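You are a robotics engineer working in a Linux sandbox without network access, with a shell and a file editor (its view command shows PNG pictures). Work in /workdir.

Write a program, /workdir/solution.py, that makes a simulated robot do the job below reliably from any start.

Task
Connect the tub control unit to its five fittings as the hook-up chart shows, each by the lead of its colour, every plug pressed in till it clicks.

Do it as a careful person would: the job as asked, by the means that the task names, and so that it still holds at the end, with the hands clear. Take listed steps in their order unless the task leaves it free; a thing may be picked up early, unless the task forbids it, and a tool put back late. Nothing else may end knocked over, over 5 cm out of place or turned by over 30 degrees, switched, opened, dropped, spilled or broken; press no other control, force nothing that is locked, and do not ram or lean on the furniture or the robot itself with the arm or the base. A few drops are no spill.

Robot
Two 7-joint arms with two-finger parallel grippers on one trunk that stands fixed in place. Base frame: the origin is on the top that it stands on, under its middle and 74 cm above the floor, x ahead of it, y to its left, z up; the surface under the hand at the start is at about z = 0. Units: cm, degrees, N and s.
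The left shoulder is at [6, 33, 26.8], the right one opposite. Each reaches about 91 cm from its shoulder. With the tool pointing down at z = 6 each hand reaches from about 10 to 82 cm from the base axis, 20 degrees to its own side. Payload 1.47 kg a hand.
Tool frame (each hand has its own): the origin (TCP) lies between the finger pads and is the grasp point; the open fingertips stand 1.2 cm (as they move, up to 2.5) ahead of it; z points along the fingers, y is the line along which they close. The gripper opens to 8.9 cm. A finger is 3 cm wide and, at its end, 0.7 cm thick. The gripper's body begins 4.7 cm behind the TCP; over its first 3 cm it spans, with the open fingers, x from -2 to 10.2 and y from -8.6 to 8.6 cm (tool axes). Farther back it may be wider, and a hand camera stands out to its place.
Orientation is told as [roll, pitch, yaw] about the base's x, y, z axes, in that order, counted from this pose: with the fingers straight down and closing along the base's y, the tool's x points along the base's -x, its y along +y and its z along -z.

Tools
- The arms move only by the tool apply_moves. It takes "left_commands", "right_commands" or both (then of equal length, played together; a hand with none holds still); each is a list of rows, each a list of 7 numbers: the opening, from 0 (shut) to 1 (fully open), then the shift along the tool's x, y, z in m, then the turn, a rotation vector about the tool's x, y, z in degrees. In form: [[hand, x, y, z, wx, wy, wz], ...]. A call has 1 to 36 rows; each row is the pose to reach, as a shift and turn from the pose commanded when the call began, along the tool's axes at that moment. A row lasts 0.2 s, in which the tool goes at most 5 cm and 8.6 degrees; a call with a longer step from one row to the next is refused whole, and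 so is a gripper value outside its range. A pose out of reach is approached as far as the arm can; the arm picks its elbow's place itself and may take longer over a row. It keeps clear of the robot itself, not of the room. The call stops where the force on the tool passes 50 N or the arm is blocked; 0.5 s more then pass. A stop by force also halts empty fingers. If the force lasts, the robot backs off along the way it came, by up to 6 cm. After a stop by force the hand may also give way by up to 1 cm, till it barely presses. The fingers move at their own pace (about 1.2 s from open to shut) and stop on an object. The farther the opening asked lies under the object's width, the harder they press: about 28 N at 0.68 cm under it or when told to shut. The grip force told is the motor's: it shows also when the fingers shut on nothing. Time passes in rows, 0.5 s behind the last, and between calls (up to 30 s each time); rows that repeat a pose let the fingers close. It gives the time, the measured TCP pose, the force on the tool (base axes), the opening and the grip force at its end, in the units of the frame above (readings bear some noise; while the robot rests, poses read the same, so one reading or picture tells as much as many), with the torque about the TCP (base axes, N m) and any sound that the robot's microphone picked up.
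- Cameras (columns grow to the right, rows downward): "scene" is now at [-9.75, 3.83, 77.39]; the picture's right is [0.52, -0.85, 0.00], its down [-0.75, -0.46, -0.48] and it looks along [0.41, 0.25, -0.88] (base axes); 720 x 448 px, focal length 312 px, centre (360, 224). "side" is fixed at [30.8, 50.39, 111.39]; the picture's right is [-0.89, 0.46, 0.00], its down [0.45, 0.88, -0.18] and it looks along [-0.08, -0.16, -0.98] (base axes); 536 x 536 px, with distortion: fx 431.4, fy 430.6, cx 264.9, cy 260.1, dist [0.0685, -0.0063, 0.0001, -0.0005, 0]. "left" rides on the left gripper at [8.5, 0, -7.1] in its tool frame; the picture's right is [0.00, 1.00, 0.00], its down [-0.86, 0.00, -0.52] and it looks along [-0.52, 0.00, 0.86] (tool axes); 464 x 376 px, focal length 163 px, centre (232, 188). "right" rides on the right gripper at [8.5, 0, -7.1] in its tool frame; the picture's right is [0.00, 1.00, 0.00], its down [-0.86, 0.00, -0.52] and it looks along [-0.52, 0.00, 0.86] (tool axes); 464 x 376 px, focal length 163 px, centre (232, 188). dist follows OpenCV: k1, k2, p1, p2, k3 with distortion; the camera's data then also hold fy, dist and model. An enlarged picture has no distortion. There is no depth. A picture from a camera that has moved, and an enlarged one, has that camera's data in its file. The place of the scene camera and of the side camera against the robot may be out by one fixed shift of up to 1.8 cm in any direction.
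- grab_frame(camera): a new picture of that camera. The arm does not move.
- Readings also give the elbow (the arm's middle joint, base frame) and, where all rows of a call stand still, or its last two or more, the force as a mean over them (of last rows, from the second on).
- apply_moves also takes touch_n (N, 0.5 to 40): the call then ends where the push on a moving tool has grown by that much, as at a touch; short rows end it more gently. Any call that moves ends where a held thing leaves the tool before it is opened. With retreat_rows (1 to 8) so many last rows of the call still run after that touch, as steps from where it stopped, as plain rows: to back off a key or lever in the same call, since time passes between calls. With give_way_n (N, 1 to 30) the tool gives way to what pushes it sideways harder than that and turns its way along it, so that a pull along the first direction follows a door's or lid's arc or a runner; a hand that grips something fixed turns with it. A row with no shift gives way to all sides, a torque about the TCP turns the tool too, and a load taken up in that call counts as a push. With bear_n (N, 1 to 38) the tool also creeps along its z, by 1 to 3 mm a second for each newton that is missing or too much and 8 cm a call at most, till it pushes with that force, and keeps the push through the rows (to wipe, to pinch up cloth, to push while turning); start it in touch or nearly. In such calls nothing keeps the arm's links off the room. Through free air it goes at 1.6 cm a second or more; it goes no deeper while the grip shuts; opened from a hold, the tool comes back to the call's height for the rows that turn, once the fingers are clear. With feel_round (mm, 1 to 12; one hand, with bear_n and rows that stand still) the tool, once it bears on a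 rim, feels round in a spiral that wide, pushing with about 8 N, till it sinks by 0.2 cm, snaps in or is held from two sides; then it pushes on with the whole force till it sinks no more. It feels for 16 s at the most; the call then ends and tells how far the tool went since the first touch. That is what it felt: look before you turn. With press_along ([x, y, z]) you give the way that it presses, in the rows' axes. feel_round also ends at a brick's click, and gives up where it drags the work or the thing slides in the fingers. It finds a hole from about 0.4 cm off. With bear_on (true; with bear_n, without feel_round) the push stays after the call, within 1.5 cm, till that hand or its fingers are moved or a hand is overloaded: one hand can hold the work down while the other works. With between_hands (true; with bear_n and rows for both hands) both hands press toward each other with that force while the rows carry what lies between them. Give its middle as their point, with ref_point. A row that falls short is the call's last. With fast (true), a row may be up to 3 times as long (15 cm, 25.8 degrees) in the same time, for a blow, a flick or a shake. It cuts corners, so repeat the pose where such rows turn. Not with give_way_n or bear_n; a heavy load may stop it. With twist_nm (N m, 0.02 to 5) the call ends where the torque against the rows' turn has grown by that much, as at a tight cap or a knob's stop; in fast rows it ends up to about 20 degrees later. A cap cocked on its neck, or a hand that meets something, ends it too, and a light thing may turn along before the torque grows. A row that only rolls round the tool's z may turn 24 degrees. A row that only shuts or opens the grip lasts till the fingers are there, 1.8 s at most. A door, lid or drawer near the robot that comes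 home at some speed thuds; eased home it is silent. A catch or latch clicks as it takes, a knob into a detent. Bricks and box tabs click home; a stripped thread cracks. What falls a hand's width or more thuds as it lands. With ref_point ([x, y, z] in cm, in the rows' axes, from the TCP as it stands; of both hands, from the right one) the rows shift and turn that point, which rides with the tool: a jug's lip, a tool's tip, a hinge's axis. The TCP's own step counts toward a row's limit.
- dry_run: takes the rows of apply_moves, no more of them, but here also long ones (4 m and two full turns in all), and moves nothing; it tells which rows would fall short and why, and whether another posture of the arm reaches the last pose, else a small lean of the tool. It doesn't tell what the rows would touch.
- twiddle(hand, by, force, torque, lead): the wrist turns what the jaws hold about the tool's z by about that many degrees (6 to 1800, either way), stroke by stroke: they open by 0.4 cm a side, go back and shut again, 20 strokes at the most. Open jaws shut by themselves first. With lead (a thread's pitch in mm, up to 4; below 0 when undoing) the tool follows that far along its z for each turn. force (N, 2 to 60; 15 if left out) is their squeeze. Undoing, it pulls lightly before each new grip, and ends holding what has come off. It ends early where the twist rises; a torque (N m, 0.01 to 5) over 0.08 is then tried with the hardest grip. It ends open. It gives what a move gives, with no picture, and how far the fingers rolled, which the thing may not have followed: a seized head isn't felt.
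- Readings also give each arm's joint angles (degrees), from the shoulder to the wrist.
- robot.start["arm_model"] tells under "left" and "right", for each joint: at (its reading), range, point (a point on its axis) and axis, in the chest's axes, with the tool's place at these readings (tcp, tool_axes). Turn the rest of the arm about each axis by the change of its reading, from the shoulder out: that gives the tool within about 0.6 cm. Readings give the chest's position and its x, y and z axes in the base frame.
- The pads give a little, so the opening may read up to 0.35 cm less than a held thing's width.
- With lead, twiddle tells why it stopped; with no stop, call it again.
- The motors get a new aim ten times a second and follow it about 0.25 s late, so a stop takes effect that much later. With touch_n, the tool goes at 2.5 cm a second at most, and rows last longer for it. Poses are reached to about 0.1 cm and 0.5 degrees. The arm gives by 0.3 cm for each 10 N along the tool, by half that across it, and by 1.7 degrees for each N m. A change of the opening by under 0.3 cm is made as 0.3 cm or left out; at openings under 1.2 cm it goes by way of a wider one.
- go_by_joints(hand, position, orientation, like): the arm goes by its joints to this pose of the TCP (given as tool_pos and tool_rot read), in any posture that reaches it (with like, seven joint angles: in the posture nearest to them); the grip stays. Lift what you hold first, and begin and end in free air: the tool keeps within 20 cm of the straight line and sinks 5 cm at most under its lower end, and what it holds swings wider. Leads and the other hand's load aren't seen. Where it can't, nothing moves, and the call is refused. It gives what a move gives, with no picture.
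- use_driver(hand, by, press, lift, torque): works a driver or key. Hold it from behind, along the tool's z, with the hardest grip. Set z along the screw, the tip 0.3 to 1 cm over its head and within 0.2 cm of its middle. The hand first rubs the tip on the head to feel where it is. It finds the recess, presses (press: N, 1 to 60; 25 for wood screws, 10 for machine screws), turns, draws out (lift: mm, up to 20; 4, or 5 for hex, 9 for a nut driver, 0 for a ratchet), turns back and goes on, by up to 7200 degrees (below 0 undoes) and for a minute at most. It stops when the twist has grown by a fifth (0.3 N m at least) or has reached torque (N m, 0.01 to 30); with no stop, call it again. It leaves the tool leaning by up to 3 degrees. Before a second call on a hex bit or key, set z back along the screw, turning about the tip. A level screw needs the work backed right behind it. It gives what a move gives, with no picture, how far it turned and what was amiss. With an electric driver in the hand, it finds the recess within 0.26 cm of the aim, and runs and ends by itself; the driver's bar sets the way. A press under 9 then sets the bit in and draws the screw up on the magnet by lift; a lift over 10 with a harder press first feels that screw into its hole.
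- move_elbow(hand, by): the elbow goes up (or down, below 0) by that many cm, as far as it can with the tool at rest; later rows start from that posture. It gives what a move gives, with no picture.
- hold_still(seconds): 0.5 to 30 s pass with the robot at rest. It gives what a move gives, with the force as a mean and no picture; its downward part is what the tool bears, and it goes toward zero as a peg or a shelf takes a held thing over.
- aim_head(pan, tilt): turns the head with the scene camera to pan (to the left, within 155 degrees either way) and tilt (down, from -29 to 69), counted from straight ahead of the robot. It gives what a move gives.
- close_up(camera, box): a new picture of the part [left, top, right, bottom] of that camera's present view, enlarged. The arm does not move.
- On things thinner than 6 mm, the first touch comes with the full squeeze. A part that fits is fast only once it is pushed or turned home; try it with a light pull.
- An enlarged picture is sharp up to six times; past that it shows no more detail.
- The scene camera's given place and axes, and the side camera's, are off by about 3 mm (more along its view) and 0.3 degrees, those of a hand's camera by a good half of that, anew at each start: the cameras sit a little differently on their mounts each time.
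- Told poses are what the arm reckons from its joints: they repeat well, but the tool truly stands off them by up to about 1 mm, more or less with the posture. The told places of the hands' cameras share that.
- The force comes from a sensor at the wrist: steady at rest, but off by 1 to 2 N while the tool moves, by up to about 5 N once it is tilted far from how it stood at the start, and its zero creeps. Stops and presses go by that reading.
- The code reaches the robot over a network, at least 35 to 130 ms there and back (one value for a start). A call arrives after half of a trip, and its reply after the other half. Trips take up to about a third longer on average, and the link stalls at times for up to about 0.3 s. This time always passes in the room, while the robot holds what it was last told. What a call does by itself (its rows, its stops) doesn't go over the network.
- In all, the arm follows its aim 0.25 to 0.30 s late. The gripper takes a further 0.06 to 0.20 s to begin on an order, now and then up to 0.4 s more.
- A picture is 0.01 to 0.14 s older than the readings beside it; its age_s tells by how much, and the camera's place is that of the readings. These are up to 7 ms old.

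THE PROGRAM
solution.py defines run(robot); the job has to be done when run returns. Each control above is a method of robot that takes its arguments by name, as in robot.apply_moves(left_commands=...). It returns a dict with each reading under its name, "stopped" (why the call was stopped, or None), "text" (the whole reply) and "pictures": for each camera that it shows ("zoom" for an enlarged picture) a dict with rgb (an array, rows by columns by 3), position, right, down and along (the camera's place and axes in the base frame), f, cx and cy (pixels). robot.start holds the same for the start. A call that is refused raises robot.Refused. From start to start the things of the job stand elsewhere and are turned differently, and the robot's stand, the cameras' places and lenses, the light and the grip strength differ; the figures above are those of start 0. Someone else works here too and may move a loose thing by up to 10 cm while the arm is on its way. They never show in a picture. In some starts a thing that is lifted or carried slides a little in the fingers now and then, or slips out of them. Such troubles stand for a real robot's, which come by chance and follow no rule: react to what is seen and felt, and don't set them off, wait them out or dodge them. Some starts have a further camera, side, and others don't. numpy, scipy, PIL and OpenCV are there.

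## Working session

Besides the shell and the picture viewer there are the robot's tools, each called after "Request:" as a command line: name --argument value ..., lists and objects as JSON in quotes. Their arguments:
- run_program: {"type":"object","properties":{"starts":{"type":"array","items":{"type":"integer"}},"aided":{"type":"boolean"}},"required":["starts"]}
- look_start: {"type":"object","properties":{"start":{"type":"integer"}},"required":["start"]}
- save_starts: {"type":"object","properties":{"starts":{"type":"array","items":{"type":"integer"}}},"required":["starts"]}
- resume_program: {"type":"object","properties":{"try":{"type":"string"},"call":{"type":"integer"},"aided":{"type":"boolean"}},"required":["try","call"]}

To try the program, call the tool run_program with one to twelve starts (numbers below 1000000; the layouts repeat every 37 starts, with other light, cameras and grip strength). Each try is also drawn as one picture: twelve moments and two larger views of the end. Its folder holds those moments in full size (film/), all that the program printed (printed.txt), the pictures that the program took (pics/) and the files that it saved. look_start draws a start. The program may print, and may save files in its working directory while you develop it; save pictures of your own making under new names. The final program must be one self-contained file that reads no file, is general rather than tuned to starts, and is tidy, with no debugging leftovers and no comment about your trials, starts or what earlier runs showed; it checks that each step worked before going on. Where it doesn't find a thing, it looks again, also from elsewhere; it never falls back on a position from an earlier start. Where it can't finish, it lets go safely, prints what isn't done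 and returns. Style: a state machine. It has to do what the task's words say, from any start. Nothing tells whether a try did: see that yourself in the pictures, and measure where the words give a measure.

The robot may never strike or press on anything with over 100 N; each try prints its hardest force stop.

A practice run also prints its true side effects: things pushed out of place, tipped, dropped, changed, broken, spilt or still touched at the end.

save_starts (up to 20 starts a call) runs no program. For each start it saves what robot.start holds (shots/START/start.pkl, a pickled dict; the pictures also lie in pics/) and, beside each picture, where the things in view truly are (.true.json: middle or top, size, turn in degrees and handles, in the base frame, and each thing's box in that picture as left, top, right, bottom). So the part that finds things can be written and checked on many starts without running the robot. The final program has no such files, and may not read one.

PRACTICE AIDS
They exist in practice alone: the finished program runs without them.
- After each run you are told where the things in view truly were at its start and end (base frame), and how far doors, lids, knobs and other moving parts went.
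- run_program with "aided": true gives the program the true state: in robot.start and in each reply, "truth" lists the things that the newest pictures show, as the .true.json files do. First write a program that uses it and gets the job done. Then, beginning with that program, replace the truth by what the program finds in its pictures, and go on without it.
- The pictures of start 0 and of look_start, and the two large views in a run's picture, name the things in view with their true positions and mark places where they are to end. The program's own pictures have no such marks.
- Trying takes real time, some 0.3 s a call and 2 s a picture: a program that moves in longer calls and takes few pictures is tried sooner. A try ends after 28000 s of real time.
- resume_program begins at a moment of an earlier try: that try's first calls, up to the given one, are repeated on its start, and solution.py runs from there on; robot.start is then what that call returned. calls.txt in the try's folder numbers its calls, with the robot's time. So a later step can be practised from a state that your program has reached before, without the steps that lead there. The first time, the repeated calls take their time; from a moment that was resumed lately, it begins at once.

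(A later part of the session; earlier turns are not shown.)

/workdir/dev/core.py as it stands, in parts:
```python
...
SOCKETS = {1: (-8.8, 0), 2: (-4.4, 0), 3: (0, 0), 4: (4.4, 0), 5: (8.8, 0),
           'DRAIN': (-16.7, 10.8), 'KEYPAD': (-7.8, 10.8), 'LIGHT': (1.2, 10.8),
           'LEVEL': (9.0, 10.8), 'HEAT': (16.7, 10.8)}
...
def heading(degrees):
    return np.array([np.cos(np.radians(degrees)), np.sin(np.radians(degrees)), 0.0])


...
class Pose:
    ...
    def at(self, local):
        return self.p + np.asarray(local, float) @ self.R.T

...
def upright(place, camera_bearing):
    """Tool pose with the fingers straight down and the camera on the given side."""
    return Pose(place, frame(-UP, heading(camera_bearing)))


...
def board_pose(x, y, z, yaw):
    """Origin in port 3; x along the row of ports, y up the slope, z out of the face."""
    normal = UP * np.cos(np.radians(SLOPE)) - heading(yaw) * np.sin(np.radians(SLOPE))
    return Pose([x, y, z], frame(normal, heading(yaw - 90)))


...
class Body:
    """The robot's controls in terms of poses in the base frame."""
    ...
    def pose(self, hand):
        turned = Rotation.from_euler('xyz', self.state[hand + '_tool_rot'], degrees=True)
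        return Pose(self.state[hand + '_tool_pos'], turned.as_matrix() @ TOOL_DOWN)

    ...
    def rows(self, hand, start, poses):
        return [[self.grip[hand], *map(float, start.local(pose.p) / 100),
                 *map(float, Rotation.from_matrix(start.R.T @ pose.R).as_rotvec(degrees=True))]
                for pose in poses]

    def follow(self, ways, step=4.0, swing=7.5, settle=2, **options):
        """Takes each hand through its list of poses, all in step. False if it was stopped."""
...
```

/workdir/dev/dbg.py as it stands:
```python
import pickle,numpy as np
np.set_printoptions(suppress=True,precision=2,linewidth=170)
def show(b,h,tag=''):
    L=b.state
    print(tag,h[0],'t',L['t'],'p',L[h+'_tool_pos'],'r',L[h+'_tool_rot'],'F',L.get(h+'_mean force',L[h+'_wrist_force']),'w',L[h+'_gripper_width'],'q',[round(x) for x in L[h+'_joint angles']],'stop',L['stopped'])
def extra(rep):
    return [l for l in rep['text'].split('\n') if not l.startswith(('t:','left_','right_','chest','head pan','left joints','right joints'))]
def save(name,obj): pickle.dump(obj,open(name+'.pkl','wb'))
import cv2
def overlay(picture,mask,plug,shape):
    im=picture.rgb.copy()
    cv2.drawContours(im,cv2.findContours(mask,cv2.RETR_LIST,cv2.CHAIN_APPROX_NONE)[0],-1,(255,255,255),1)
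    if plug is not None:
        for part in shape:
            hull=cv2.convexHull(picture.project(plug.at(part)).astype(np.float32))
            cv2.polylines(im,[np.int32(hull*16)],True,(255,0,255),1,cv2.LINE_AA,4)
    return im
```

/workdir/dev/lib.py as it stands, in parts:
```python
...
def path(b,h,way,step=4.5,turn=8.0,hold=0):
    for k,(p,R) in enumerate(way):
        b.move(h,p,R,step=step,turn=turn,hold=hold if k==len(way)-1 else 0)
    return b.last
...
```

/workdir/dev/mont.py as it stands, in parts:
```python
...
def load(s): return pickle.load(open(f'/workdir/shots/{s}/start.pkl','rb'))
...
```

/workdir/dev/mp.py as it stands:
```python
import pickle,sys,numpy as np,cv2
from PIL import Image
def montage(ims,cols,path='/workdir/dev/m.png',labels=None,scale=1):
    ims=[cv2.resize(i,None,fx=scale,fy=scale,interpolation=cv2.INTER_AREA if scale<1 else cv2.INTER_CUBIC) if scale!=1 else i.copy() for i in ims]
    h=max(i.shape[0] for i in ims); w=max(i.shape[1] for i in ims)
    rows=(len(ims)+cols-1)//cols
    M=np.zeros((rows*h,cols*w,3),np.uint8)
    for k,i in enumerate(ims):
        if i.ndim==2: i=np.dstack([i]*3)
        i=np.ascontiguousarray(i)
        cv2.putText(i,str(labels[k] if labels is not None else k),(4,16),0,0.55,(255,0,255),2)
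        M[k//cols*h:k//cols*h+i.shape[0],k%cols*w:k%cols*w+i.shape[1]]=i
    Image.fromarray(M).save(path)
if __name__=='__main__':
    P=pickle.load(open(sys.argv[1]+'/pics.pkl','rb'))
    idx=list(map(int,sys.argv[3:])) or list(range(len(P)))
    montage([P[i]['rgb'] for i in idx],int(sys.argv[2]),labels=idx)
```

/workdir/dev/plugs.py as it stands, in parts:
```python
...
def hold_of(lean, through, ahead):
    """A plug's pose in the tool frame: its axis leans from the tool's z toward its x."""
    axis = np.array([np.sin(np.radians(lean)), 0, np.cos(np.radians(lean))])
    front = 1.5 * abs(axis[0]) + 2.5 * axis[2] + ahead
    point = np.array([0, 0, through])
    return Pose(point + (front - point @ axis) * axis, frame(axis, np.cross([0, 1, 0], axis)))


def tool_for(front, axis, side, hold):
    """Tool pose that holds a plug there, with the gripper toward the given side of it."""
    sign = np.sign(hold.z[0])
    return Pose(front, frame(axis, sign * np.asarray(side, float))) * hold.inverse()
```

```bash
cd /workdir; python3 - <<'EOF'
import pickle
r=pickle.load(open('runs/009_start0/res.pkl','rb'))
ks=list(r)
for k in ks[:3]: print(k,r[k])
import re
print()
for k in ks:
    t=r[k]
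    print(k[1:], 'OK' if 'every row' in t else re.sub(r'\s+',' ',t.replace('right hand would fall short:','').replace('the arm would','').replace('another posture of the arm','AP'))[:210])
EOF
```

```text
('right', 1, -75, 0) right hand would fall short: row 1, 2, 3 (row 1: the arm would meet the other arm; short by 3.4 cm and 10.0 degrees; no clear posture reaches the last pose from here; it does with the tool turned by [-12.0, 8.0, 26.0] degrees about the base axes)
('right', 1, -75, 20) right hand would fall short: row 1, 2, 3 (row 1: the arm would meet the other arm; short by 1.8 cm and 5.0 degrees; no clear posture reaches the last pose from here; it does with the tool turned by [-7.0, 4.0, 13.0] degrees about the base axes)
('right', 1, -75, 40) right hand would fall short: row 2, 3 (row 2: the arm would meet the other arm; short by 8.2 cm and 0.0 degrees; another posture of the arm reaches the last pose)

(1, -75, 0)  row 1, 2, 3 (row 1: meet the other arm; short by 3.4 cm and 10.0 degrees; no clear posture reaches the last pose from here; it does with the tool turned by [-12.0, 8.0, 26.0] degrees about the base axes)
(1, -75, 20)  row 1, 2, 3 (row 1: meet the other arm; short by 1.8 cm and 5.0 degrees; no clear posture reaches the last pose from here; it does with the tool turned by [-7.0, 4.0, 13.0] degrees about the base axes)
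(1, -75, 40)  row 2, 3 (row 2: meet the other arm; short by 8.2 cm and 0.0 degrees; AP reaches the last pose)
(1, -75, 60)  row 2, 3 (row 2: meet the other arm; short by 6.9 cm and 0.0 degrees; AP reaches the last pose)
(1, -75, 90)  row 1, 2, 3 (row 1: the arm is stretched; short by 3.1 cm and 10.0 degrees; no clear posture reaches the last pose from here; it does with the tool turned by [19.0, 0.0, -23.0] degrees about the base axes)
(1, -60, 0)  row 1, 2, 3 (row 1: meet the other arm; short by 8.1 cm and 19.0 degrees; no clear posture reaches the last pose from here)
(1, -60, 20)  row 1, 2, 3 (row 1: meet the other arm; short by 7.8 cm and 18.0 degrees; no clear posture reaches the last pose from here; it does with the tool turned by [-8.0, 7.0, 11.0] degrees about the base axes)
(1, -60, 40)  row 1, 2, 3 (row 1: meet the other arm; short by 7.6 cm and 19.0 degrees; AP reaches the last pose)
(1, -60, 60)  row 1, 2, 3 (row 1: meet the other arm; short by 7.9 cm and 22.0 degrees; AP reaches the last pose)
(1, -60, 90)  row 1, 2, 3 (row 1: meet the other arm; short by 9.1 cm and 31.0 degrees; no clear posture reaches the last pose from here; it does with the tool turned by [25.0, 0.0, -17.0] degrees about the base axes)
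(1, -45, 0)  row 1, 2, 3 (row 1: meet the other arm; short by 10.3 cm and 19.0 degrees; no clear posture reaches the last pose from here)
(1, -45, 20)  row 1, 2, 3 (row 1: meet the other arm; short by 10.8 cm and 20.0 degrees; no clear posture reaches the last pose from here; it does with the tool turned by [-8.0, 10.0, 8.0] degrees about the base axes)
(1, -45, 40)  row 1, 2, 3 (row 1: meet the other arm; short by 11.4 cm and 23.0 degrees; no clear posture reaches the last pose from here; it does with the tool turned by [-11.0, 8.0, 7.0] degrees about the base axes)
(1, -45, 60)  row 1, 2, 3 (row 1: meet the other arm; short by 11.8 cm and 30.0 degrees; AP reaches the last pose)
(1, -45, 90)  row 1, 2, 3 (row 1: meet the other arm; short by 12.8 cm and 42.0 degrees; no clear posture reaches the last pose from here; it does with the tool turned by [28.0, 0.0, -10.0] degrees about the base axes)
(1, 25, 0)  row 1, 2, 3 (row 1: meet the other arm; short by 6.0 cm and 38.0 degrees; no clear posture reaches the last pose from here)
(1, 25, 20)  row 1, 2, 3 (row 1: meet the other arm; short by 6.2 cm and 35.0 degrees; no clear posture reaches the last pose from here; it does with the tool turned by [8.0, 25.0, 14.0] degrees about the base axes)
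(1, 25, 40)  row 1, 2, 3 (row 1: meet the other arm; short by 6.3 cm and 31.0 degrees; no clear posture reaches the last pose from here; it does with the tool turned by [21.0, 19.0, 10.0] degrees about the base axes)
(1, 25, 60)  row 1, 2, 3 (row 1: meet the other arm; short by 6.5 cm and 27.0 degrees; no clear posture reaches the last pose from here; it does with the tool turned by [14.0, 26.0, 6.0] degrees about the base axes)
(1, 25, 90)  row 1, 2, 3 (row 1: meet the other arm; short by 11.5 cm and 37.0 degrees; no clear posture reaches the last pose from here; it does with the tool turned by [21.0, 21.0, 0.0] degrees about the base axes)
(1, 40, 0)  row 1, 2, 3 (row 1: meet the other arm; short by 3.5 cm and 22.0 degrees; no clear posture reaches the last pose from here)
(1, 40, 20)  row 1, 2, 3 (row 1: meet the other arm; short by 3.3 cm and 19.0 degrees; no clear posture reaches the last pose from here; it does with the tool turned by [4.0, 11.0, 9.0] degrees about the base axes)
(1, 40, 40)  row 1, 2, 3 (row 1: meet the other arm; short by 3.3 cm and 16.0 degrees; no clear posture reaches the last pose from here; it does with the tool turned by [0.0, 13.0, 7.0] degrees about the base axes)
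(1, 40, 60)  row 1, 2, 3 (row 1: meet the other arm; short by 3.8 cm and 16.0 degrees; no clear posture reaches the last pose from here; it does with the tool turned by [7.0, 13.0, 3.0] degrees about the base axes)
(1, 40, 90)  row 1, 2, 3 (row 1: meet the other arm; short by 4.8 cm and 15.0 degrees; no clear posture reaches the last pose from here; it does with the tool turned by [29.0, 0.0, -8.0] degrees about the base axes)
(2, -75, 0)  row 2, 3 (row 2: meet the robot's body; short by 2.0 cm and 0.0 degrees; no clear posture reaches the last pose from here)
(2, -75, 20)  row 2 (row 2: meet the other arm; short by 2.6 cm and 0.0 degrees; AP reaches the last pose)
(2, -75, 40)  row 2 (row 2: meet the other arm; short by 3.3 cm and 0.0 degrees; AP reaches the last pose)
(2, -75, 60)  row 2 (row 2: meet the other arm; short by 3.7 cm and 0.0 degrees; AP reaches the last pose)
(2, -75, 90)  row 2, 3 (row 2: the arm is stretched; short by 8.0 cm and 1.0 degrees; no clear posture reaches the last pose from here; it does with the tool turned by [19.0, 0.0, -23.0] degrees about the base axes)
(2, -60, 0)  row 1, 2, 3 (row 1: meet the other arm; short by 1.0 cm and 3.0 degrees; no clear posture reaches the last pose from here)
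(2, -60, 20)  row 1, 2, 3 (row 1: meet the other arm; short by 0.4 cm and 1.0 degrees; no clear posture reaches the last pose from here; it does with the tool turned by [4.0, 9.0, 12.0] degrees about the base axes)
(2, -60, 40)  row 1, 2, 3 (row 1: meet the other arm; short by 0.8 cm and 2.0 degrees; no clear posture reaches the last pose from here; it does with the tool turned by [0.0, 11.0, 10.0] degrees about the base axes)
(2, -60, 60)  row 1, 2, 3 (row 1: meet the other arm; short by 2.2 cm and 7.0 degrees; no clear posture reaches the last pose from here; it does with the tool turned by [-3.0, 12.0, 9.0] degrees about the base axes)
(2, -60, 90)  row 1, 2, 3 (row 1: meet the other arm; short by 5.1 cm and 20.0 degrees; no clear posture reaches the last pose from here; it does with the tool turned by [9.0, -11.0, -6.0] degrees about the base axes)
(2, -45, 0)  row 1, 2, 3 (row 1: meet the other arm; short by 6.5 cm and 15.0 degrees; no clear posture reaches the last pose from here)
(2, -45, 20)  row 1, 2, 3 (row 1: meet the other arm; short by 6.7 cm and 15.0 degrees; no clear posture reaches the last pose from here; it does with the tool turned by [-15.0, 20.0, 16.0] degrees about the base axes)
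(2, -45, 40)  row 1, 2, 3 (row 1: meet the other arm; short by 6.8 cm and 17.0 degrees; AP reaches the last pose)
(2, -45, 60)  row 1, 2, 3 (row 1: meet the other arm; short by 7.3 cm and 21.0 degrees; AP reaches the last pose)
(2, -45, 90)  row 1, 2, 3 (row 1: meet the other arm; short by 8.9 cm and 34.0 degrees; AP reaches the last pose)
(2, 25, 0)  row 1, 2, 3 (row 1: meet the other arm; short by 2.4 cm and 17.0 degrees; no clear posture reaches the last pose from here)
(2, 25, 20)  row 1, 2, 3 (row 1: meet the other arm; short by 2.5 cm and 16.0 degrees; no clear posture reaches the last pose from here)
(2, 25, 40)  row 1, 2, 3 (row 1: meet the other arm; short by 2.8 cm and 16.0 degrees; no clear posture reaches the last pose from here; it does with the tool turned by [10.0, 10.0, 5.0] degrees about the base axes)
(2, 25, 60)  row 1, 2, 3 (row 1: meet the other arm; short by 3.1 cm and 15.0 degrees; no clear posture reaches the last pose from here; it does with the tool turned by [7.0, 13.0, 3.0] degrees about the base axes)
(2, 25, 90)  row 1, 2, 3 (row 1: meet the other arm; short by 3.5 cm and 13.0 degrees; no clear posture reaches the last pose from here; it does with the tool turned by [21.0, 21.0, 0.0] degrees about the base axes)
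(2, 40, 0)  row 2, 3 (row 2: meet the other arm; short by 8.2 cm and 1.0 degrees; no clear posture reaches the last pose from here)
(2, 40, 20)  row 2, 3 (row 2: meet the other arm; short by 7.8 cm and 0.0 degrees; no clear posture reaches the last pose from here; it does with the tool turned by [-15.0, 22.0, 14.0] degrees about the base axes)
(2, 40, 40)  row 2, 3 (row 2: meet the other arm; short by 7.9 cm and 0.0 degrees; AP reaches the last pose)
(2, 40, 60)  row 1, 2, 3 (row 1: meet the other arm; short by 0.4 cm and 2.0 degrees; AP reaches the last pose)
(2, 40, 90)  row 1, 2, 3 (row 1: meet the other arm; short by 1.7 cm and 7.0 degrees; no clear posture reaches the last pose from here; it does with the tool turned by [14.0, 0.0, -4.0] degrees about the base axes)
(3, -75, 0)  row 2 (row 2: meet the robot's body; short by 0.5 cm and 0.0 degrees; AP reaches the last pose)
(3, -75, 20) OK
(3, -75, 40) OK
(3, -75, 60) OK
(3, -75, 90)  row 2 (row 2: meet the other arm; short by 2.3 cm and 0.0 degrees; AP reaches the last pose)
(3, -60, 0)  row 2, 3 (row 2: meet the robot's body; short by 0.4 cm and 0.0 degrees; AP reaches the last pose)
(3, -60, 20)  row 2 (row 2: meet the other arm; short by 0.5 cm and 0.0 degrees; AP reaches the last pose)
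(3, -60, 40)  row 2 (row 2: meet the other arm; short by 2.5 cm and 0.0 degrees; AP reaches the last pose)
(3, -60, 60)  row 2, 3 (row 2: meet the other arm; short by 3.8 cm and 0.0 degrees; AP reaches the last pose)
(3, -60, 90)  row 2, 3 (row 2: meet the other arm; short by 6.6 cm and 0.0 degrees; no clear posture reaches the last pose from here; it does with the tool turned by [9.0, 11.0, -6.0] degrees about the base axes)
(3, -45, 0)  row 2, 3 (row 2: meet the other arm; short by 6.6 cm and 0.0 degrees; AP reaches the last pose)
(3, -45, 20)  row 2, 3 (row 2: meet the other arm; short by 7.3 cm and 0.0 degrees; AP reaches the last pose)
(3, -45, 40)  row 2, 3 (row 2: meet the other arm; short by 7.8 cm and 0.0 degrees; AP reaches the last pose)
(3, -45, 60)  row 2, 3 (row 2: meet the other arm; short by 8.0 cm and 0.0 degrees; AP reaches the last pose)
(3, -45, 90)  row 2, 3 (row 2: meet the other arm; short by 7.8 cm and 0.0 degrees; AP reaches the last pose)
(3, 25, 0)  row 2, 3 (row 2: meet the other arm; short by 5.2 cm and 0.0 degrees; no clear posture reaches the last pose from here; it does with the tool turned by [8.0, 10.0, 9.0] degrees about the base axes)
(3, 25, 20)  row 2, 3 (row 2: meet the other arm; short by 5.7 cm and 0.0 degrees; AP reaches the last pose)
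(3, 25, 40)  row 2, 3 (row 2: meet the other arm; short by 6.5 cm and 0.0 degrees; no clear posture reaches the last pose from here; it does with the tool turned by [11.0, -10.0, -2.0] degrees about the base axes)
(3, 25, 60)  row 2, 3 (row 2: meet the other arm; short by 7.1 cm and 0.0 degrees; no clear posture reaches the last pose from here; it does with the tool turned by [13.0, -7.0, -1.0] degrees about the base axes)
(3, 25, 90)  row 2, 3 (row 2: meet the other arm; short by 8.2 cm and 0.0 degrees; no clear posture reaches the last pose from here; it does with the tool turned by [0.0, 15.0, 0.0] degrees about the base axes)
(3, 40, 0)  row 3 (row 3: meet the robot's body; short by 4.0 cm and 0.0 degrees; AP reaches the last pose)
(3, 40, 20) OK
(3, 40, 40)  row 2 (row 2: meet the other arm; short by 1.4 cm and 0.0 degrees; AP reaches the last pose)
(3, 40, 60)  row 2 (row 2: meet the other arm; short by 3.4 cm and 0.0 degrees; AP reaches the last pose)
(3, 40, 90)  row 2, 3 (row 2: meet the other arm; short by 5.7 cm and 0.0 degrees; AP reaches the last pose)
```

```bash
cd /workdir; cat >> dev/dbg.py <<'EOF'
import re
def short(t):
    if 'every row' in t: return 'OK'
    m=re.search(r'row ([\d, ]+) \(row \d+: (.*?); short by ([\d.]+) cm and ([\d.]+) degrees(.*)',t)
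    if not m: return t[:150]
    why=m.group(2); why='oth' if 'other arm' in why else 'body' if 'body' in why else 'str' if 'stretched' in why else 'self' if 'itself' in why else why[:25]
    tail='AP' if 'another posture' in m.group(5) else 'ln' if 'tool turned' in m.group(5) else '--'
    return '%s:%s%.0f/%.0f%s'%(m.group(1).replace(', ',''),why,float(m.group(3)),float(m.group(4)),tail)
EOF
cat > solution.py <<'EOF'
import sys,re,time,pickle
sys.path.insert(0,'/workdir/dev')
from plugs import *
from dbg import *
def run(robot):
    b=Body(robot); B=board_pose(20.55,30,5.4,0)
    res={}
    b.follow({'right':[upright([33,-10,30],180),upright([30,-20,30],180)],'left':[upright([30,55,36],90),upright([32,35,28],0)]})
    show(b,'left');show(b,'right')
    for port in (1,2,3,4,5):
        S=B.at([*SOCKETS[port],0])
        for lean in (25,35,45,-50,-70):
            out=[]
            for e in (30,60,90,120,150,180):
                H=hold_of(lean,1.5,.4); side=B.R@heading(e)
                T=[tool_for(S+B.z*h+off,-B.z,side,H) for h,off in ((10,[6,0,0]),(4,0),(0,0))]
                b.grip['left']=0.2
                t=robot.dry_run(left_commands=b.rows('left',b.pose('left'),T))['text']
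                res['left',port,lean,e]=t; out.append(short(t))
            print(port,lean,' '.join('%-17s'%o for o in out))
    save('res',res)
EOF
```

```text
(no output)
```

Request:
run_program --starts '[0]'

```text
start 0: the program ran to its end; ended at 23 s after 152 calls; force stops 0; side effects: none; picture: runs/010_start0/film.png
truly, at the start (base frame, cm): red lead middle [47.4, 72.2, 0.3]; red plug middle [41.7, 63.5, 0.7], turned 166.0 degrees; red plug middle [48.2, 61.8, 0.7], turned 166.0 degrees; blue lead middle [33.0, 69.2, 0.3]; blue plug middle [30.0, 59.0, 0.8], turned -178.0 degrees; blue plug middle [36.8, 59.3, 0.8], turned -178.0 degrees; yellow lead middle [15.7, 67.5, 0.3]; yellow plug middle [8.6, 59.8, 0.7], turned 156.0 degrees; yellow plug middle [14.8, 57.1, 0.7], turned 156.0 degrees; green lead middle [16.9, -4.7, 0.3]; green plug middle [10.9, 5.1, 0.8], turned 14.0 degrees; green plug middle [17.5, 6.8, 0.8], turned 14.0 degrees; orange lead middle [42.8, -7.1, 0.3]; orange plug middle [40.3, 4.0, 0.8], turned -4.0 degrees; orange plug middle [47.1, 3.5, 0.8], turned -4.0 degrees; hook-up chart middle [60.0, 30.8, 13.4], turned -97.0 degrees
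truly, at the end (base frame, cm): red lead middle [47.4, 72.2, 0.3]; red plug middle [41.7, 63.5, 0.7], turned 166.0 degrees; red plug middle [48.2, 61.8, 0.7], turned 166.0 degrees; blue lead middle [33.0, 69.2, 0.3]; blue plug middle [30.0, 59.0, 0.8], turned -178.0 degrees; blue plug middle [36.8, 59.3, 0.8], turned -178.0 degrees; yellow lead middle [15.7, 67.5, 0.3]; yellow plug middle [8.6, 59.8, 0.7], turned 156.0 degrees; yellow plug middle [14.8, 57.1, 0.7], turned 156.0 degrees; green lead middle [16.9, -4.7, 0.3]; green plug middle [10.9, 5.1, 0.8], turned 14.0 degrees; green plug middle [17.5, 6.8, 0.8], turned 14.0 degrees; orange lead middle [42.8, -7.1, 0.3]; orange plug middle [40.3, 4.0, 0.8], turned -4.0 degrees; orange plug middle [47.1, 3.5, 0.8], turned -4.0 degrees; hook-up chart middle [60.0, 30.8, 13.4], turned -97.0 degrees
              OK                OK                OK                OK               
1 -70 2:body1/0AP       OK                OK                OK                OK                OK               
2 25 23:body5/0ln      23:body3/0AP      23:body2/0AP      23:body2/0AP      23:body3/0AP      123:body0/3--    
2 35 23:body1/0AP      OK                OK                OK                3:body3/0AP       23:body5/0--     
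2 45 23:body2/0AP      OK                OK                OK                OK                23:body4/0--     
2 -50 23:body4/0AP      OK                OK                2:body3/0AP       2:body2/0AP       23:body4/0--     
2 -70 3:body4/0AP       OK                OK                OK                OK                23:body2/0ln     
3 25 2:body2/0AP       OK                23:body2/0AP      23:body4/0AP      23:joint 2, 4 at its end (1 5/0-- 123:body2/13--   
3 35 OK                OK                OK                OK                23:body4/0ln      123:body2/8--    
3 45 OK                OK                OK                OK                23:body1/0AP      123:body1/6--    
3 -50 OK                OK                2:body2/0AP       OK                23:body1/0AP      123:body3/20--   
3 -70 2:body2/0AP       OK                OK                OK                3:body4/0AP       23:body6/0--     
4 25 OK                OK                OK                23:body3/0AP      123:body1/2ln     123:body3/15ln   
4 35 OK                OK                OK                OK                23:body6/0ln      123:body3/13--   
4 45 OK                OK                OK                OK                23:body3/0ln      123:body2/11--   
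4 -50 OK                OK                2:body3/0AP       OK                23:body3/0ln      123:body6/36--   
4 -70 OK                OK                OK                OK                OK                123:body3/21--   
5 25 OK                OK                OK                23:joint 2, 4 at its end (1 1/0AP 123:body1/2ln     123:body4/17ln   
5 35 OK                OK                OK                OK                23:body6/0AP      123:body4/16ln   
5 45 OK                OK                OK                OK                23:body5/0AP      123:body3/15ln   
5 -50 OK                OK                2:body3/0AP       OK                23:body4/0AP      123:body8/42ln   
5 -70 OK                OK                OK                OK                OK                123:body8/52--
```

```bash
cd /workdir; head -8 runs/010_start0/printed.txt
```

```text
 l t 6.7 p [31.98, 34.98, 28.02] r [0.0, 0.0, -180.0] F [0.03, -0.18, -0.12] w 8.88 q [-23, -46, 13, 145, 10, 80, -15] stop None
 r t 6.7 p [29.99, -19.99, 29.99] r [0.0, 0.0, 0.0] F [0.04, 0.0, -0.03] w 8.88 q [37, -41, -6, 140, -4, 81, -147] stop None
1 25 23:body6/0ln      23:joint 2, 4 at its end (1 1/0AP OK                OK                OK                OK               
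1 35 23:body5/0ln      OK                OK                OK                OK                OK               
1 45 2:body4/0AP       OK                OK                OK                OK                OK               
1 -50 2:body2/0AP       OK                OK                OK                OK                OK               
1 -70 2:body1/0AP       OK                OK                OK                OK                OK               
2 25 23:body5/0ln      23:body3/0AP      23:body2/0AP      23:body2/0AP      23:body3/0AP      123:body0/3--    
```

```bash
cd /workdir; python3 - <<'EOF'
import sys; sys.path.insert(0,'dev')
from mont import *
import inspect,mont
print(inspect.getsource(mont))
import pickle
s=pickle.load(open('shots/0/start.pkl','rb'))
print(s['arm_model']['left'])
EOF
ls runs/006_start0/pics runs/003_start0/pics runs/005_start0/pics
```

```text
import pickle,sys,numpy as np,cv2
from PIL import Image
def load(s): return pickle.load(open(f'/workdir/shots/{s}/start.pkl','rb'))
if __name__=='__main__':
    cam=sys.argv[1]; starts=list(map(int,sys.argv[3:])); cols=int(sys.argv[2])
    ims=[]
    for s in starts:
        im=load(s)['pictures'][cam]['rgb'].copy()
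        cv2.putText(im,str(s),(5,25),0,0.9,(255,0,255),2); ims.append(im)
    h=max(i.shape[0] for i in ims); w=max(i.shape[1] for i in ims)
    rows=(len(ims)+cols-1)//cols
    M=np.zeros((rows*h,cols*w,3),np.uint8)
    for k,i in enumerate(ims): M[k//cols*h:k//cols*h+i.shape[0],k%cols*w:k%cols*w+i.shape[1]]=i
    Image.fromarray(M).save('/workdir/dev/m.png')

{'at': [-86.83, -15.14, -1.71, 114.0, -0.46, 81.14, 91.6], 'range': [[-175.0, 175.0], [-116.0, 118.0], [-175.0, 175.0], [-3.0, 181.0], [-175.0, 175.0], [-95.0, 178.0], [-175.0, 175.0]], 'point': [[6.0, 33.0, 0.0], [6.0, 33.0, 0.0], [5.58, 25.36, 28.29], [5.7, 30.42, 29.66], [6.61, 65.45, 32.04], [6.61, 65.45, 32.04], [6.82, 73.04, 22.34]], 'axis': [[0.0, 0.0, -1.0], [-0.9985, 0.0552, 0.0], [0.0144, 0.2608, -0.9653], [-0.9996, 0.0264, -0.0078], [-0.0273, -0.9877, 0.1541], [-0.9996, 0.0277, 0.0001], [0.0001, 0.0001, 1.0]], 'slides': [False, False, False, False, False, False, False], 'tcp': [6.82, 73.04, 7.36], 'tool_axes': [[-1.0, -0.0003, 0.0001], [-0.0003, 1.0, -0.0001], [-0.0001, -0.0001, -1.0]]}
runs/003_start0/pics:
000_left.json
000_left.png
000_right.json
000_right.png
000_scene.json
000_scene.png
000_side.json
000_side.png
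002_right.json
002_right.png
003_zoom.json
003_zoom.png
005_right.json
005_right.png
006_zoom.json
006_zoom.png
007_zoom.json
007_zoom.png
008_zoom.json
008_zoom.png
011_right.json
011_right.png
012_zoom.json
012_zoom.png
016_left.json
016_left.png
017_zoom.json
017_zoom.png
018_zoom.json
018_zoom.png
019_zoom.json
019_zoom.png
021_left.json
021_left.png
022_zoom.json
022_zoom.png

runs/005_start0/pics:
000_left.json
000_left.png
000_right.json
000_right.png
000_scene.json
000_scene.png
000_side.json
000_side.png
005_left.json
005_left.png
008_left.json
008_left.png
010_left.json
010_left.png
012_side.json
012_side.png
015_side.json
015_side.png
017_left.json
017_left.png
020_right.json
020_right.png
022_right.json
022_right.png
025_right.json
025_right.png
027_scene.json
027_scene.png
028_side.json
028_side.png

runs/006_start0/pics:
000_left.json
000_left.png
000_right.json
000_right.png
000_scene.json
000_scene.png
000_side.json
000_side.png
002_left.json
002_left.png
003_right.json
003_right.png
004_zoom.json
004_zoom.png
005_zoom.json
005_zoom.png
008_zoom.json
008_zoom.png
009_zoom.json
009_zoom.png
011_zoom.json
011_zoom.png
012_zoom.json
012_zoom.png
015_right.json
015_right.png
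017_zoom.json
017_zoom.png
018_zoom.json
018_zoom.png
019_left.json
019_left.png
022_zoom.json
022_zoom.png
023_zoom.json
023_zoom.png
025_zoom.json
025_zoom.png
026_zoom.json
026_zoom.png
```

```bash
cd /workdir; cat > solution.py <<'EOF'
import sys,re,time,pickle
sys.path.insert(0,'/workdir/dev')
from plugs import *
from dbg import *
def run(robot):
    b=Body(robot); B=board_pose(20.55,30,5.4,0)
    res={}
    b.follow({'right':[upright([36,3,30],90),upright([36,10,28],20)]})
    show(b,'left');show(b,'right')
    for port,leans in (('DRAIN',(35,-50,-60,-70)),('KEYPAD',(25,35,-60,-70)),('LIGHT',(25,35,-65)),('LEVEL',(25,-65)),('HEAT',(25,-65))):
        S=B.at([*SOCKETS[port],0])
        for lean in leans:
            out=[]
            for e in (0,25,45,60,75,90):
                H=hold_of(lean,1.5,.4); side=B.R@heading(e)
                T=[tool_for(S+B.z*h+off,-B.z,side,H) for h,off in ((8,[2,-5,0]),(4,0),(0,0))]
                b.grip['right']=0.2
                t=robot.dry_run(right_commands=b.rows('right',b.pose('right'),T))['text']
                res['right',port,lean,e]=t; out.append(short(t))
            print(port[:3],lean,' '.join(out))
    save('res',res)
EOF
```

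```text
(no output)
```

Request:
run_program --starts '[0]'

```text
start 0: the program ran to its end; ended at 16 s after 92 calls; force stops 0; side effects: none; picture: runs/011_start0/film.png
truly, at the start (base frame, cm): red lead middle [47.4, 72.2, 0.3]; red plug middle [41.7, 63.5, 0.7], turned 166.0 degrees; red plug middle [48.2, 61.8, 0.7], turned 166.0 degrees; blue lead middle [33.0, 69.2, 0.3]; blue plug middle [30.0, 59.0, 0.8], turned -178.0 degrees; blue plug middle [36.8, 59.3, 0.8], turned -178.0 degrees; yellow lead middle [15.7, 67.5, 0.3]; yellow plug middle [8.6, 59.8, 0.7], turned 156.0 degrees; yellow plug middle [14.8, 57.1, 0.7], turned 156.0 degrees; green lead middle [16.9, -4.7, 0.3]; green plug middle [10.9, 5.1, 0.8], turned 14.0 degrees; green plug middle [17.5, 6.8, 0.8], turned 14.0 degrees; orange lead middle [42.8, -7.1, 0.3]; orange plug middle [40.3, 4.0, 0.8], turned -4.0 degrees; orange plug middle [47.1, 3.5, 0.8], turned -4.0 degrees; hook-up chart middle [60.0, 30.8, 13.4], turned -97.0 degrees
truly, at the end (base frame, cm): red lead middle [47.4, 72.2, 0.3]; red plug middle [41.7, 63.5, 0.7], turned 166.0 degrees; red plug middle [48.2, 61.8, 0.7], turned 166.0 degrees; blue lead middle [33.0, 69.2, 0.3]; blue plug middle [30.0, 59.0, 0.8], turned -178.0 degrees; blue plug middle [36.8, 59.3, 0.8], turned -178.0 degrees; yellow lead middle [15.7, 67.5, 0.3]; yellow plug middle [8.6, 59.8, 0.7], turned 156.0 degrees; yellow plug middle [14.8, 57.1, 0.7], turned 156.0 degrees; green lead middle [16.9, -4.7, 0.3]; green plug middle [10.9, 5.1, 0.8], turned 14.0 degrees; green plug middle [17.5, 6.8, 0.8], turned 14.0 degrees; orange lead middle [42.8, -7.1, 0.3]; orange plug middle [40.3, 4.0, 0.8], turned -4.0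 degrees; orange plug middle [47.1, 3.5, 0.8], turned -4.0 degrees; hook-up chart middle [60.0, 30.8, 13.4], turned -97.0 degrees
 l t 6.1 p [6.83, 73.05, 34.16] r [0.0, 0.0, 0.0] F [0.01, 0.01, 0.0] w 8.88 q [-87, -15, -2, 114, 0, 81, 92] stop None
 r t 6.1 p [36.03, 10.0, 28.06] r [0.2, -0.2, -159.8] F [0.07, -0.07, 0.04] w 8.88 q [47, 9, 8, 97, -2, 74, 36] stop None
DRA 35 123:oth3/9ln OK 23:str2/0ln 123:str2/3ln 123:str8/9-- 123:str13/8--
DRA -50 123:oth9/28AP OK OK 123:str1/2ln 123:str6/25-- 123:str10/48--
DRA -60 12:oth8/25AP OK OK 123:str0/2-- 123:str5/25-- 123:str10/47--
DRA -70 OK OK OK 123:str1/3-- 123:str5/24-- 123:str10/47--
KEY 25 123:oth1/3ln 2:oth1/0AP OK OK OK 23:str5/0ln
KEY 35 2:oth3/0AP OK OK OK 23:str1/0ln 123:str2/1ln
KEY -60 OK OK OK OK 23:str4/0ln 123:str4/23--
KEY -70 OK OK OK OK 23:str6/0ln 123:str4/25--
LIG 25 OK OK OK OK OK OK
LIG 35 OK OK OK OK OK OK
LIG -65 OK OK OK OK OK 23:str3/0ln
LEV 25 OK OK OK OK OK OK
LEV -65 OK OK OK OK OK OK
HEA 25 OK OK OK OK OK OK
HEA -65 OK OK OK OK OK OK
```

```bash
cd /workdir; python3 - <<'EOF'
import sys; sys.path.insert(0,'dev')
from mp import *
ims=[np.array(Image.open(f'runs/{p}.png').convert('RGB')) for p in ('006_start0/pics/003_right','006_start0/pics/022_zoom','005_start0/pics/020_right','005_start0/pics/017_left','006_start0/pics/011_zoom','006_start0/pics/025_zoom')]
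montage(ims,3)
EOF
```

```text
(no output)
```

View /workdir/dev/m.png

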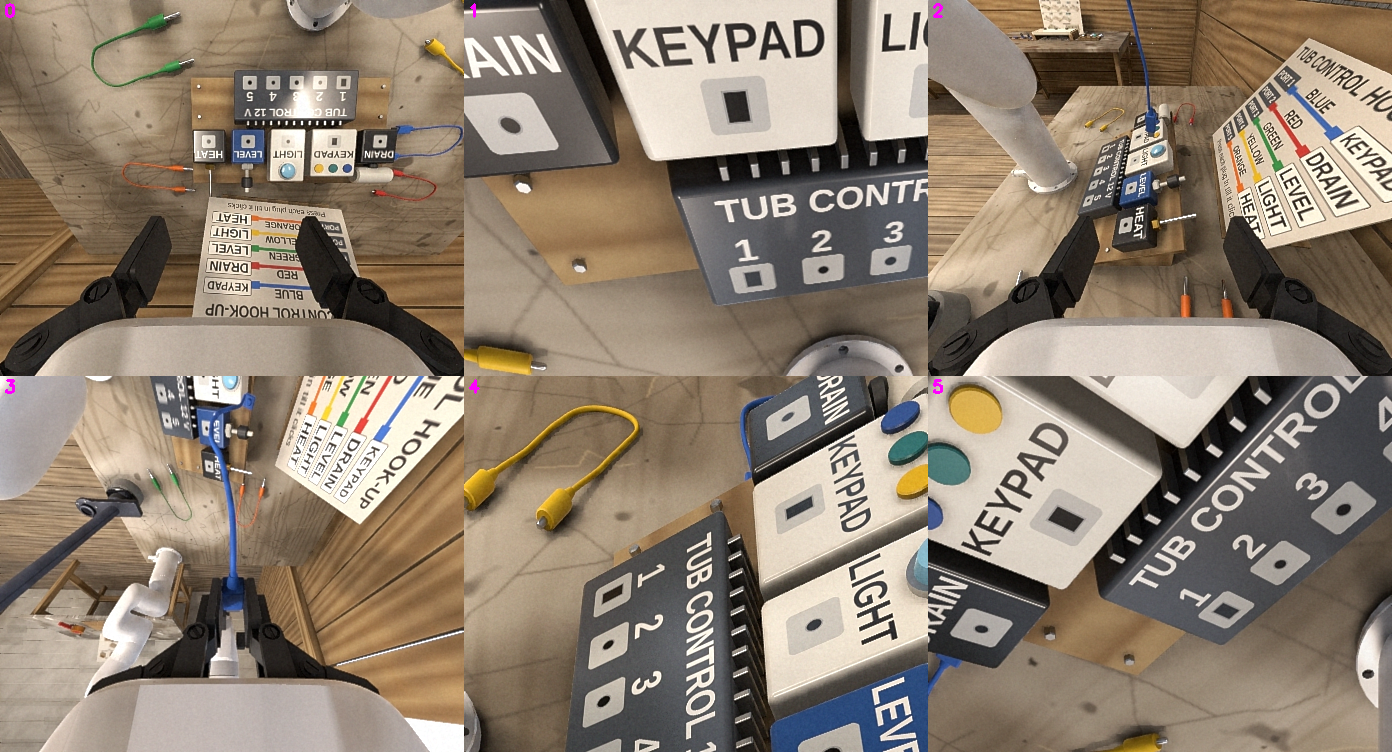

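```bash
cd /workdir; cat runs/006_start0/solution.py; sed -n 1,60p runs/005_start0/solution.py; cat runs/005_start0/printed.txt | head -30; ls runs/005_start0
```

```text
import sys
sys.path.insert(0,'/workdir/dev')
from core import *
from dbg import *
def run(robot):
    b=Body(robot); D={}
    b.follow({'left':[upright([30,62,36],90)],'right':[upright([30,18,35],180)]})
    D['leftleads']=b.look('left')
    pic=b.look('right'); D['first']=pic
    g=search_board(pic); print('guess',g)
    if g is None: save('D',D); return
    S=[]; D['views']=[]
    def take(hand):
        nonlocal g
        B=board_pose(*g); P=socket_points(B)
        for group in ([0,1,2,5,6],[3,4,7,8,9]):
            p=b.look_at(hand,P[group],12); D['views'].append((hand,p))
            for i in group:
                uv=hole_pixel(p,Pose(P[i],B.R))
                if uv is not None: S.append((hand,p,i,uv))
        if len(S)>=4: g,m,e=fit_board(g,S); return m,e
    take('right')
    mid=board_pose(*g).at([0,5.4,0])
    for off,side in (([2,-19,32],[0,1,0]),([0,-29,20],[0,1,1])):
        b.move('right',viewpoint(mid+off,mid,side),settle=3); take('right')
    b.move('right',upright([30,-12,36],90)); D['rightleads']=b.look('right')
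    for off,side in (([4,18,32],[0,1,0]),([12,8,30],[1,0,0]),([8,-12,30],[1,-1,0])):
        b.move('left',viewpoint(mid+off,mid,side),settle=3); m,e=take('left')
        if side==[0,1,0]: D['chart']=b.look('left')
    print('RES',g,len(S),'rms %.3f max %.3f'%(np.sqrt((e**2).mean()),e.max()),m['left'],m['right'])
    D['g']=g;D['m']=m;D['S']=S
    save('D',D)
import sys,os
sys.path.insert(0,'/workdir/dev')
from lib import *
def run(robot):
    b=Bot(robot)
    print(type(robot.start['truth']), str(robot.start['truth'])[:300])
    b.move('right',[35,-15,35],rot_of([0,0,0]))
    F,p=truth_plugs(robot.start,'blue')[0]; F[2]=0.75
    R=tool_for(p,UP,70)
    x,z=R[:,0],R[:,2]
    front=F-0.25*p   # front corner's place along p
    tcp=front-(2.5*z-1.5*x); tcp[2]=0.15-(2.5*z+1.5*x)[2]
    print(tcp,rpy_of(R))
    b.move('left',tcp+[0,0,20],R,grip=0.4,hold=2); b.show('left')
    b.move('left',tcp-8*z,R,hold=3); b.show('left'); b.grab('left')
    b.move('left',tcp,R,step=1,hold=2,touch_n=5); b.show('left'); b.grab('left')
    r=b.move('left',None,None,grip=0.0,hold=2); b.show('left'); b.grab('left'); print(r['text'])
    b.move('left',tcp+[0,0,15],R,step=2); b.show('left'); b.grab('side')
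    b.move('left',tcp+[0,0,45],R,step=2); b.show('left'); b.grab('side')
    b.move('left',[36,20,52],R,step=2); b.show('left'); b.grab('left')
    Rr=tool_for(-UP,np.array([0,-1.,0]),70)
    b.move('right',[36,5,24],Rr); b.show('right')
    for k in range(3):
        b.grab('right'); b.last=robot.hold_still(seconds=0.5)
    b.grab('scene'); b.grab('side')
    pickle.dump(b.pics,open('pics.pkl','wb'))
<class 'list'> [{'name': 'red lead', 'centre': [47.4, 72.2, 0.3], 'corners': [[46.7, 78.3, 0.2], [42.3, 65.8, 0.7], [48.8, 64.1, 0.7], [50.7, 77.0, 0.2]], 'top_z': 0.7}, {'name': 'red plug', 'centre': [41.7, 63.5, 0.7], 'size': [1.5, 1.5, 5.2], 'yaw': 166.0, 'tilt': 90, 'foot_top_z': [0.0, 1.5]}, {'name': 'red plu
[29.96284637 60.06394077  3.01226177] [-6.36110936e-15 -2.00000000e+01 -8.80000000e+01]
 t 5.2 pos [29.98, 59.99, 23.02] rot [-0.1, -20.0, -88.0] F [-0.3, -0.3, 0.3] w 3.52 0.2 q [-61.2, -7.9, 5.1, 124.0, 12.3, 80.6, 31.9] stop None
 t 7.1 pos [29.83, 62.82, 10.48] rot [-0.1, -20.0, -88.0] F [-0.1, -0.1, 0.5] w 3.52 0.0 q [-60.6, 6.3, 3.3, 129.9, 12.4, 61.0, 27.1] stop None
 t 11.4 pos [30.0, 60.1, 3.01] rot [-0.1, -20.0, -88.0] F [-0.2, -0.1, 0.3] w 3.52 0.1 q [-62.8, 12.9, 8.4, 136.9, 13.9, 47.2, 26.7] stop None
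 t 13.4 pos [30.0, 60.11, 3.02] rot [-0.1, -20.0, -88.0] F [0.1, 0.1, 0.5] w 1.68 28.0 q [-62.8, 12.9, 8.4, 136.9, 13.9, 47.2, 26.7] stop None
t: 13.4
left_tool_pos: [30.0, 60.11, 3.02]
left_tool_rot: [-0.1, -20.0, -88.0]
left_wrist_force: [0.1, 0.1, 0.5]
left_mean force: [-0.01, -0.06, 0.4]
left_moment: [-0.01, 0.02, -0.01]
left_gripper_width: 1.68
left_gripper_force: 28.0
left_joint angles: [-62.8, 12.9, 8.4, 136.9, 13.9, 47.2, 26.7]
left_elbow: [12.0, 43.0, 54.21]
right_tool_pos: [34.99, -15.02, 34.99]
right_tool_rot: [0.0, 0.0, 0.0]
right_wrist_force: [0.2, 0.1, -0.1]
right_mean force: [0.17, 0.03, 0.0]
right_moment: [-0.02, 0.04, 0.01]
right_gripper_width: 8.88
right_gripper_force: 0.1
right_joint angles: [37.0, -26.5, -4.0, 122.1, -1.8, 84.3, -146.4]
right_elbow: [-0.5, -38.28, 55.42]
left joints allow a turn about the tool's z of: [250.0, -150.0]
chest position: [0.0, -0.01, 26.8]
chest axes: [[1.0, 0.0, 0.0], [0.0, 1.0, 0.0], [0.0, 0.0, 1.0]]
head pan, tilt: [31.5, 61.6]
 t 15.8 pos [29.92, 60.07, 18.09] rot [0.3, -20.2, -88.1] F [-0.4, 0.0, -0.1] w 1.68 27.6 q [-62.1, -4.9, 6.1, 129.2, 13.1, 72.5, 30.1] stop None
calls.txt
film
film.png
pics
pics.pkl
printed.txt
solution.py
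```

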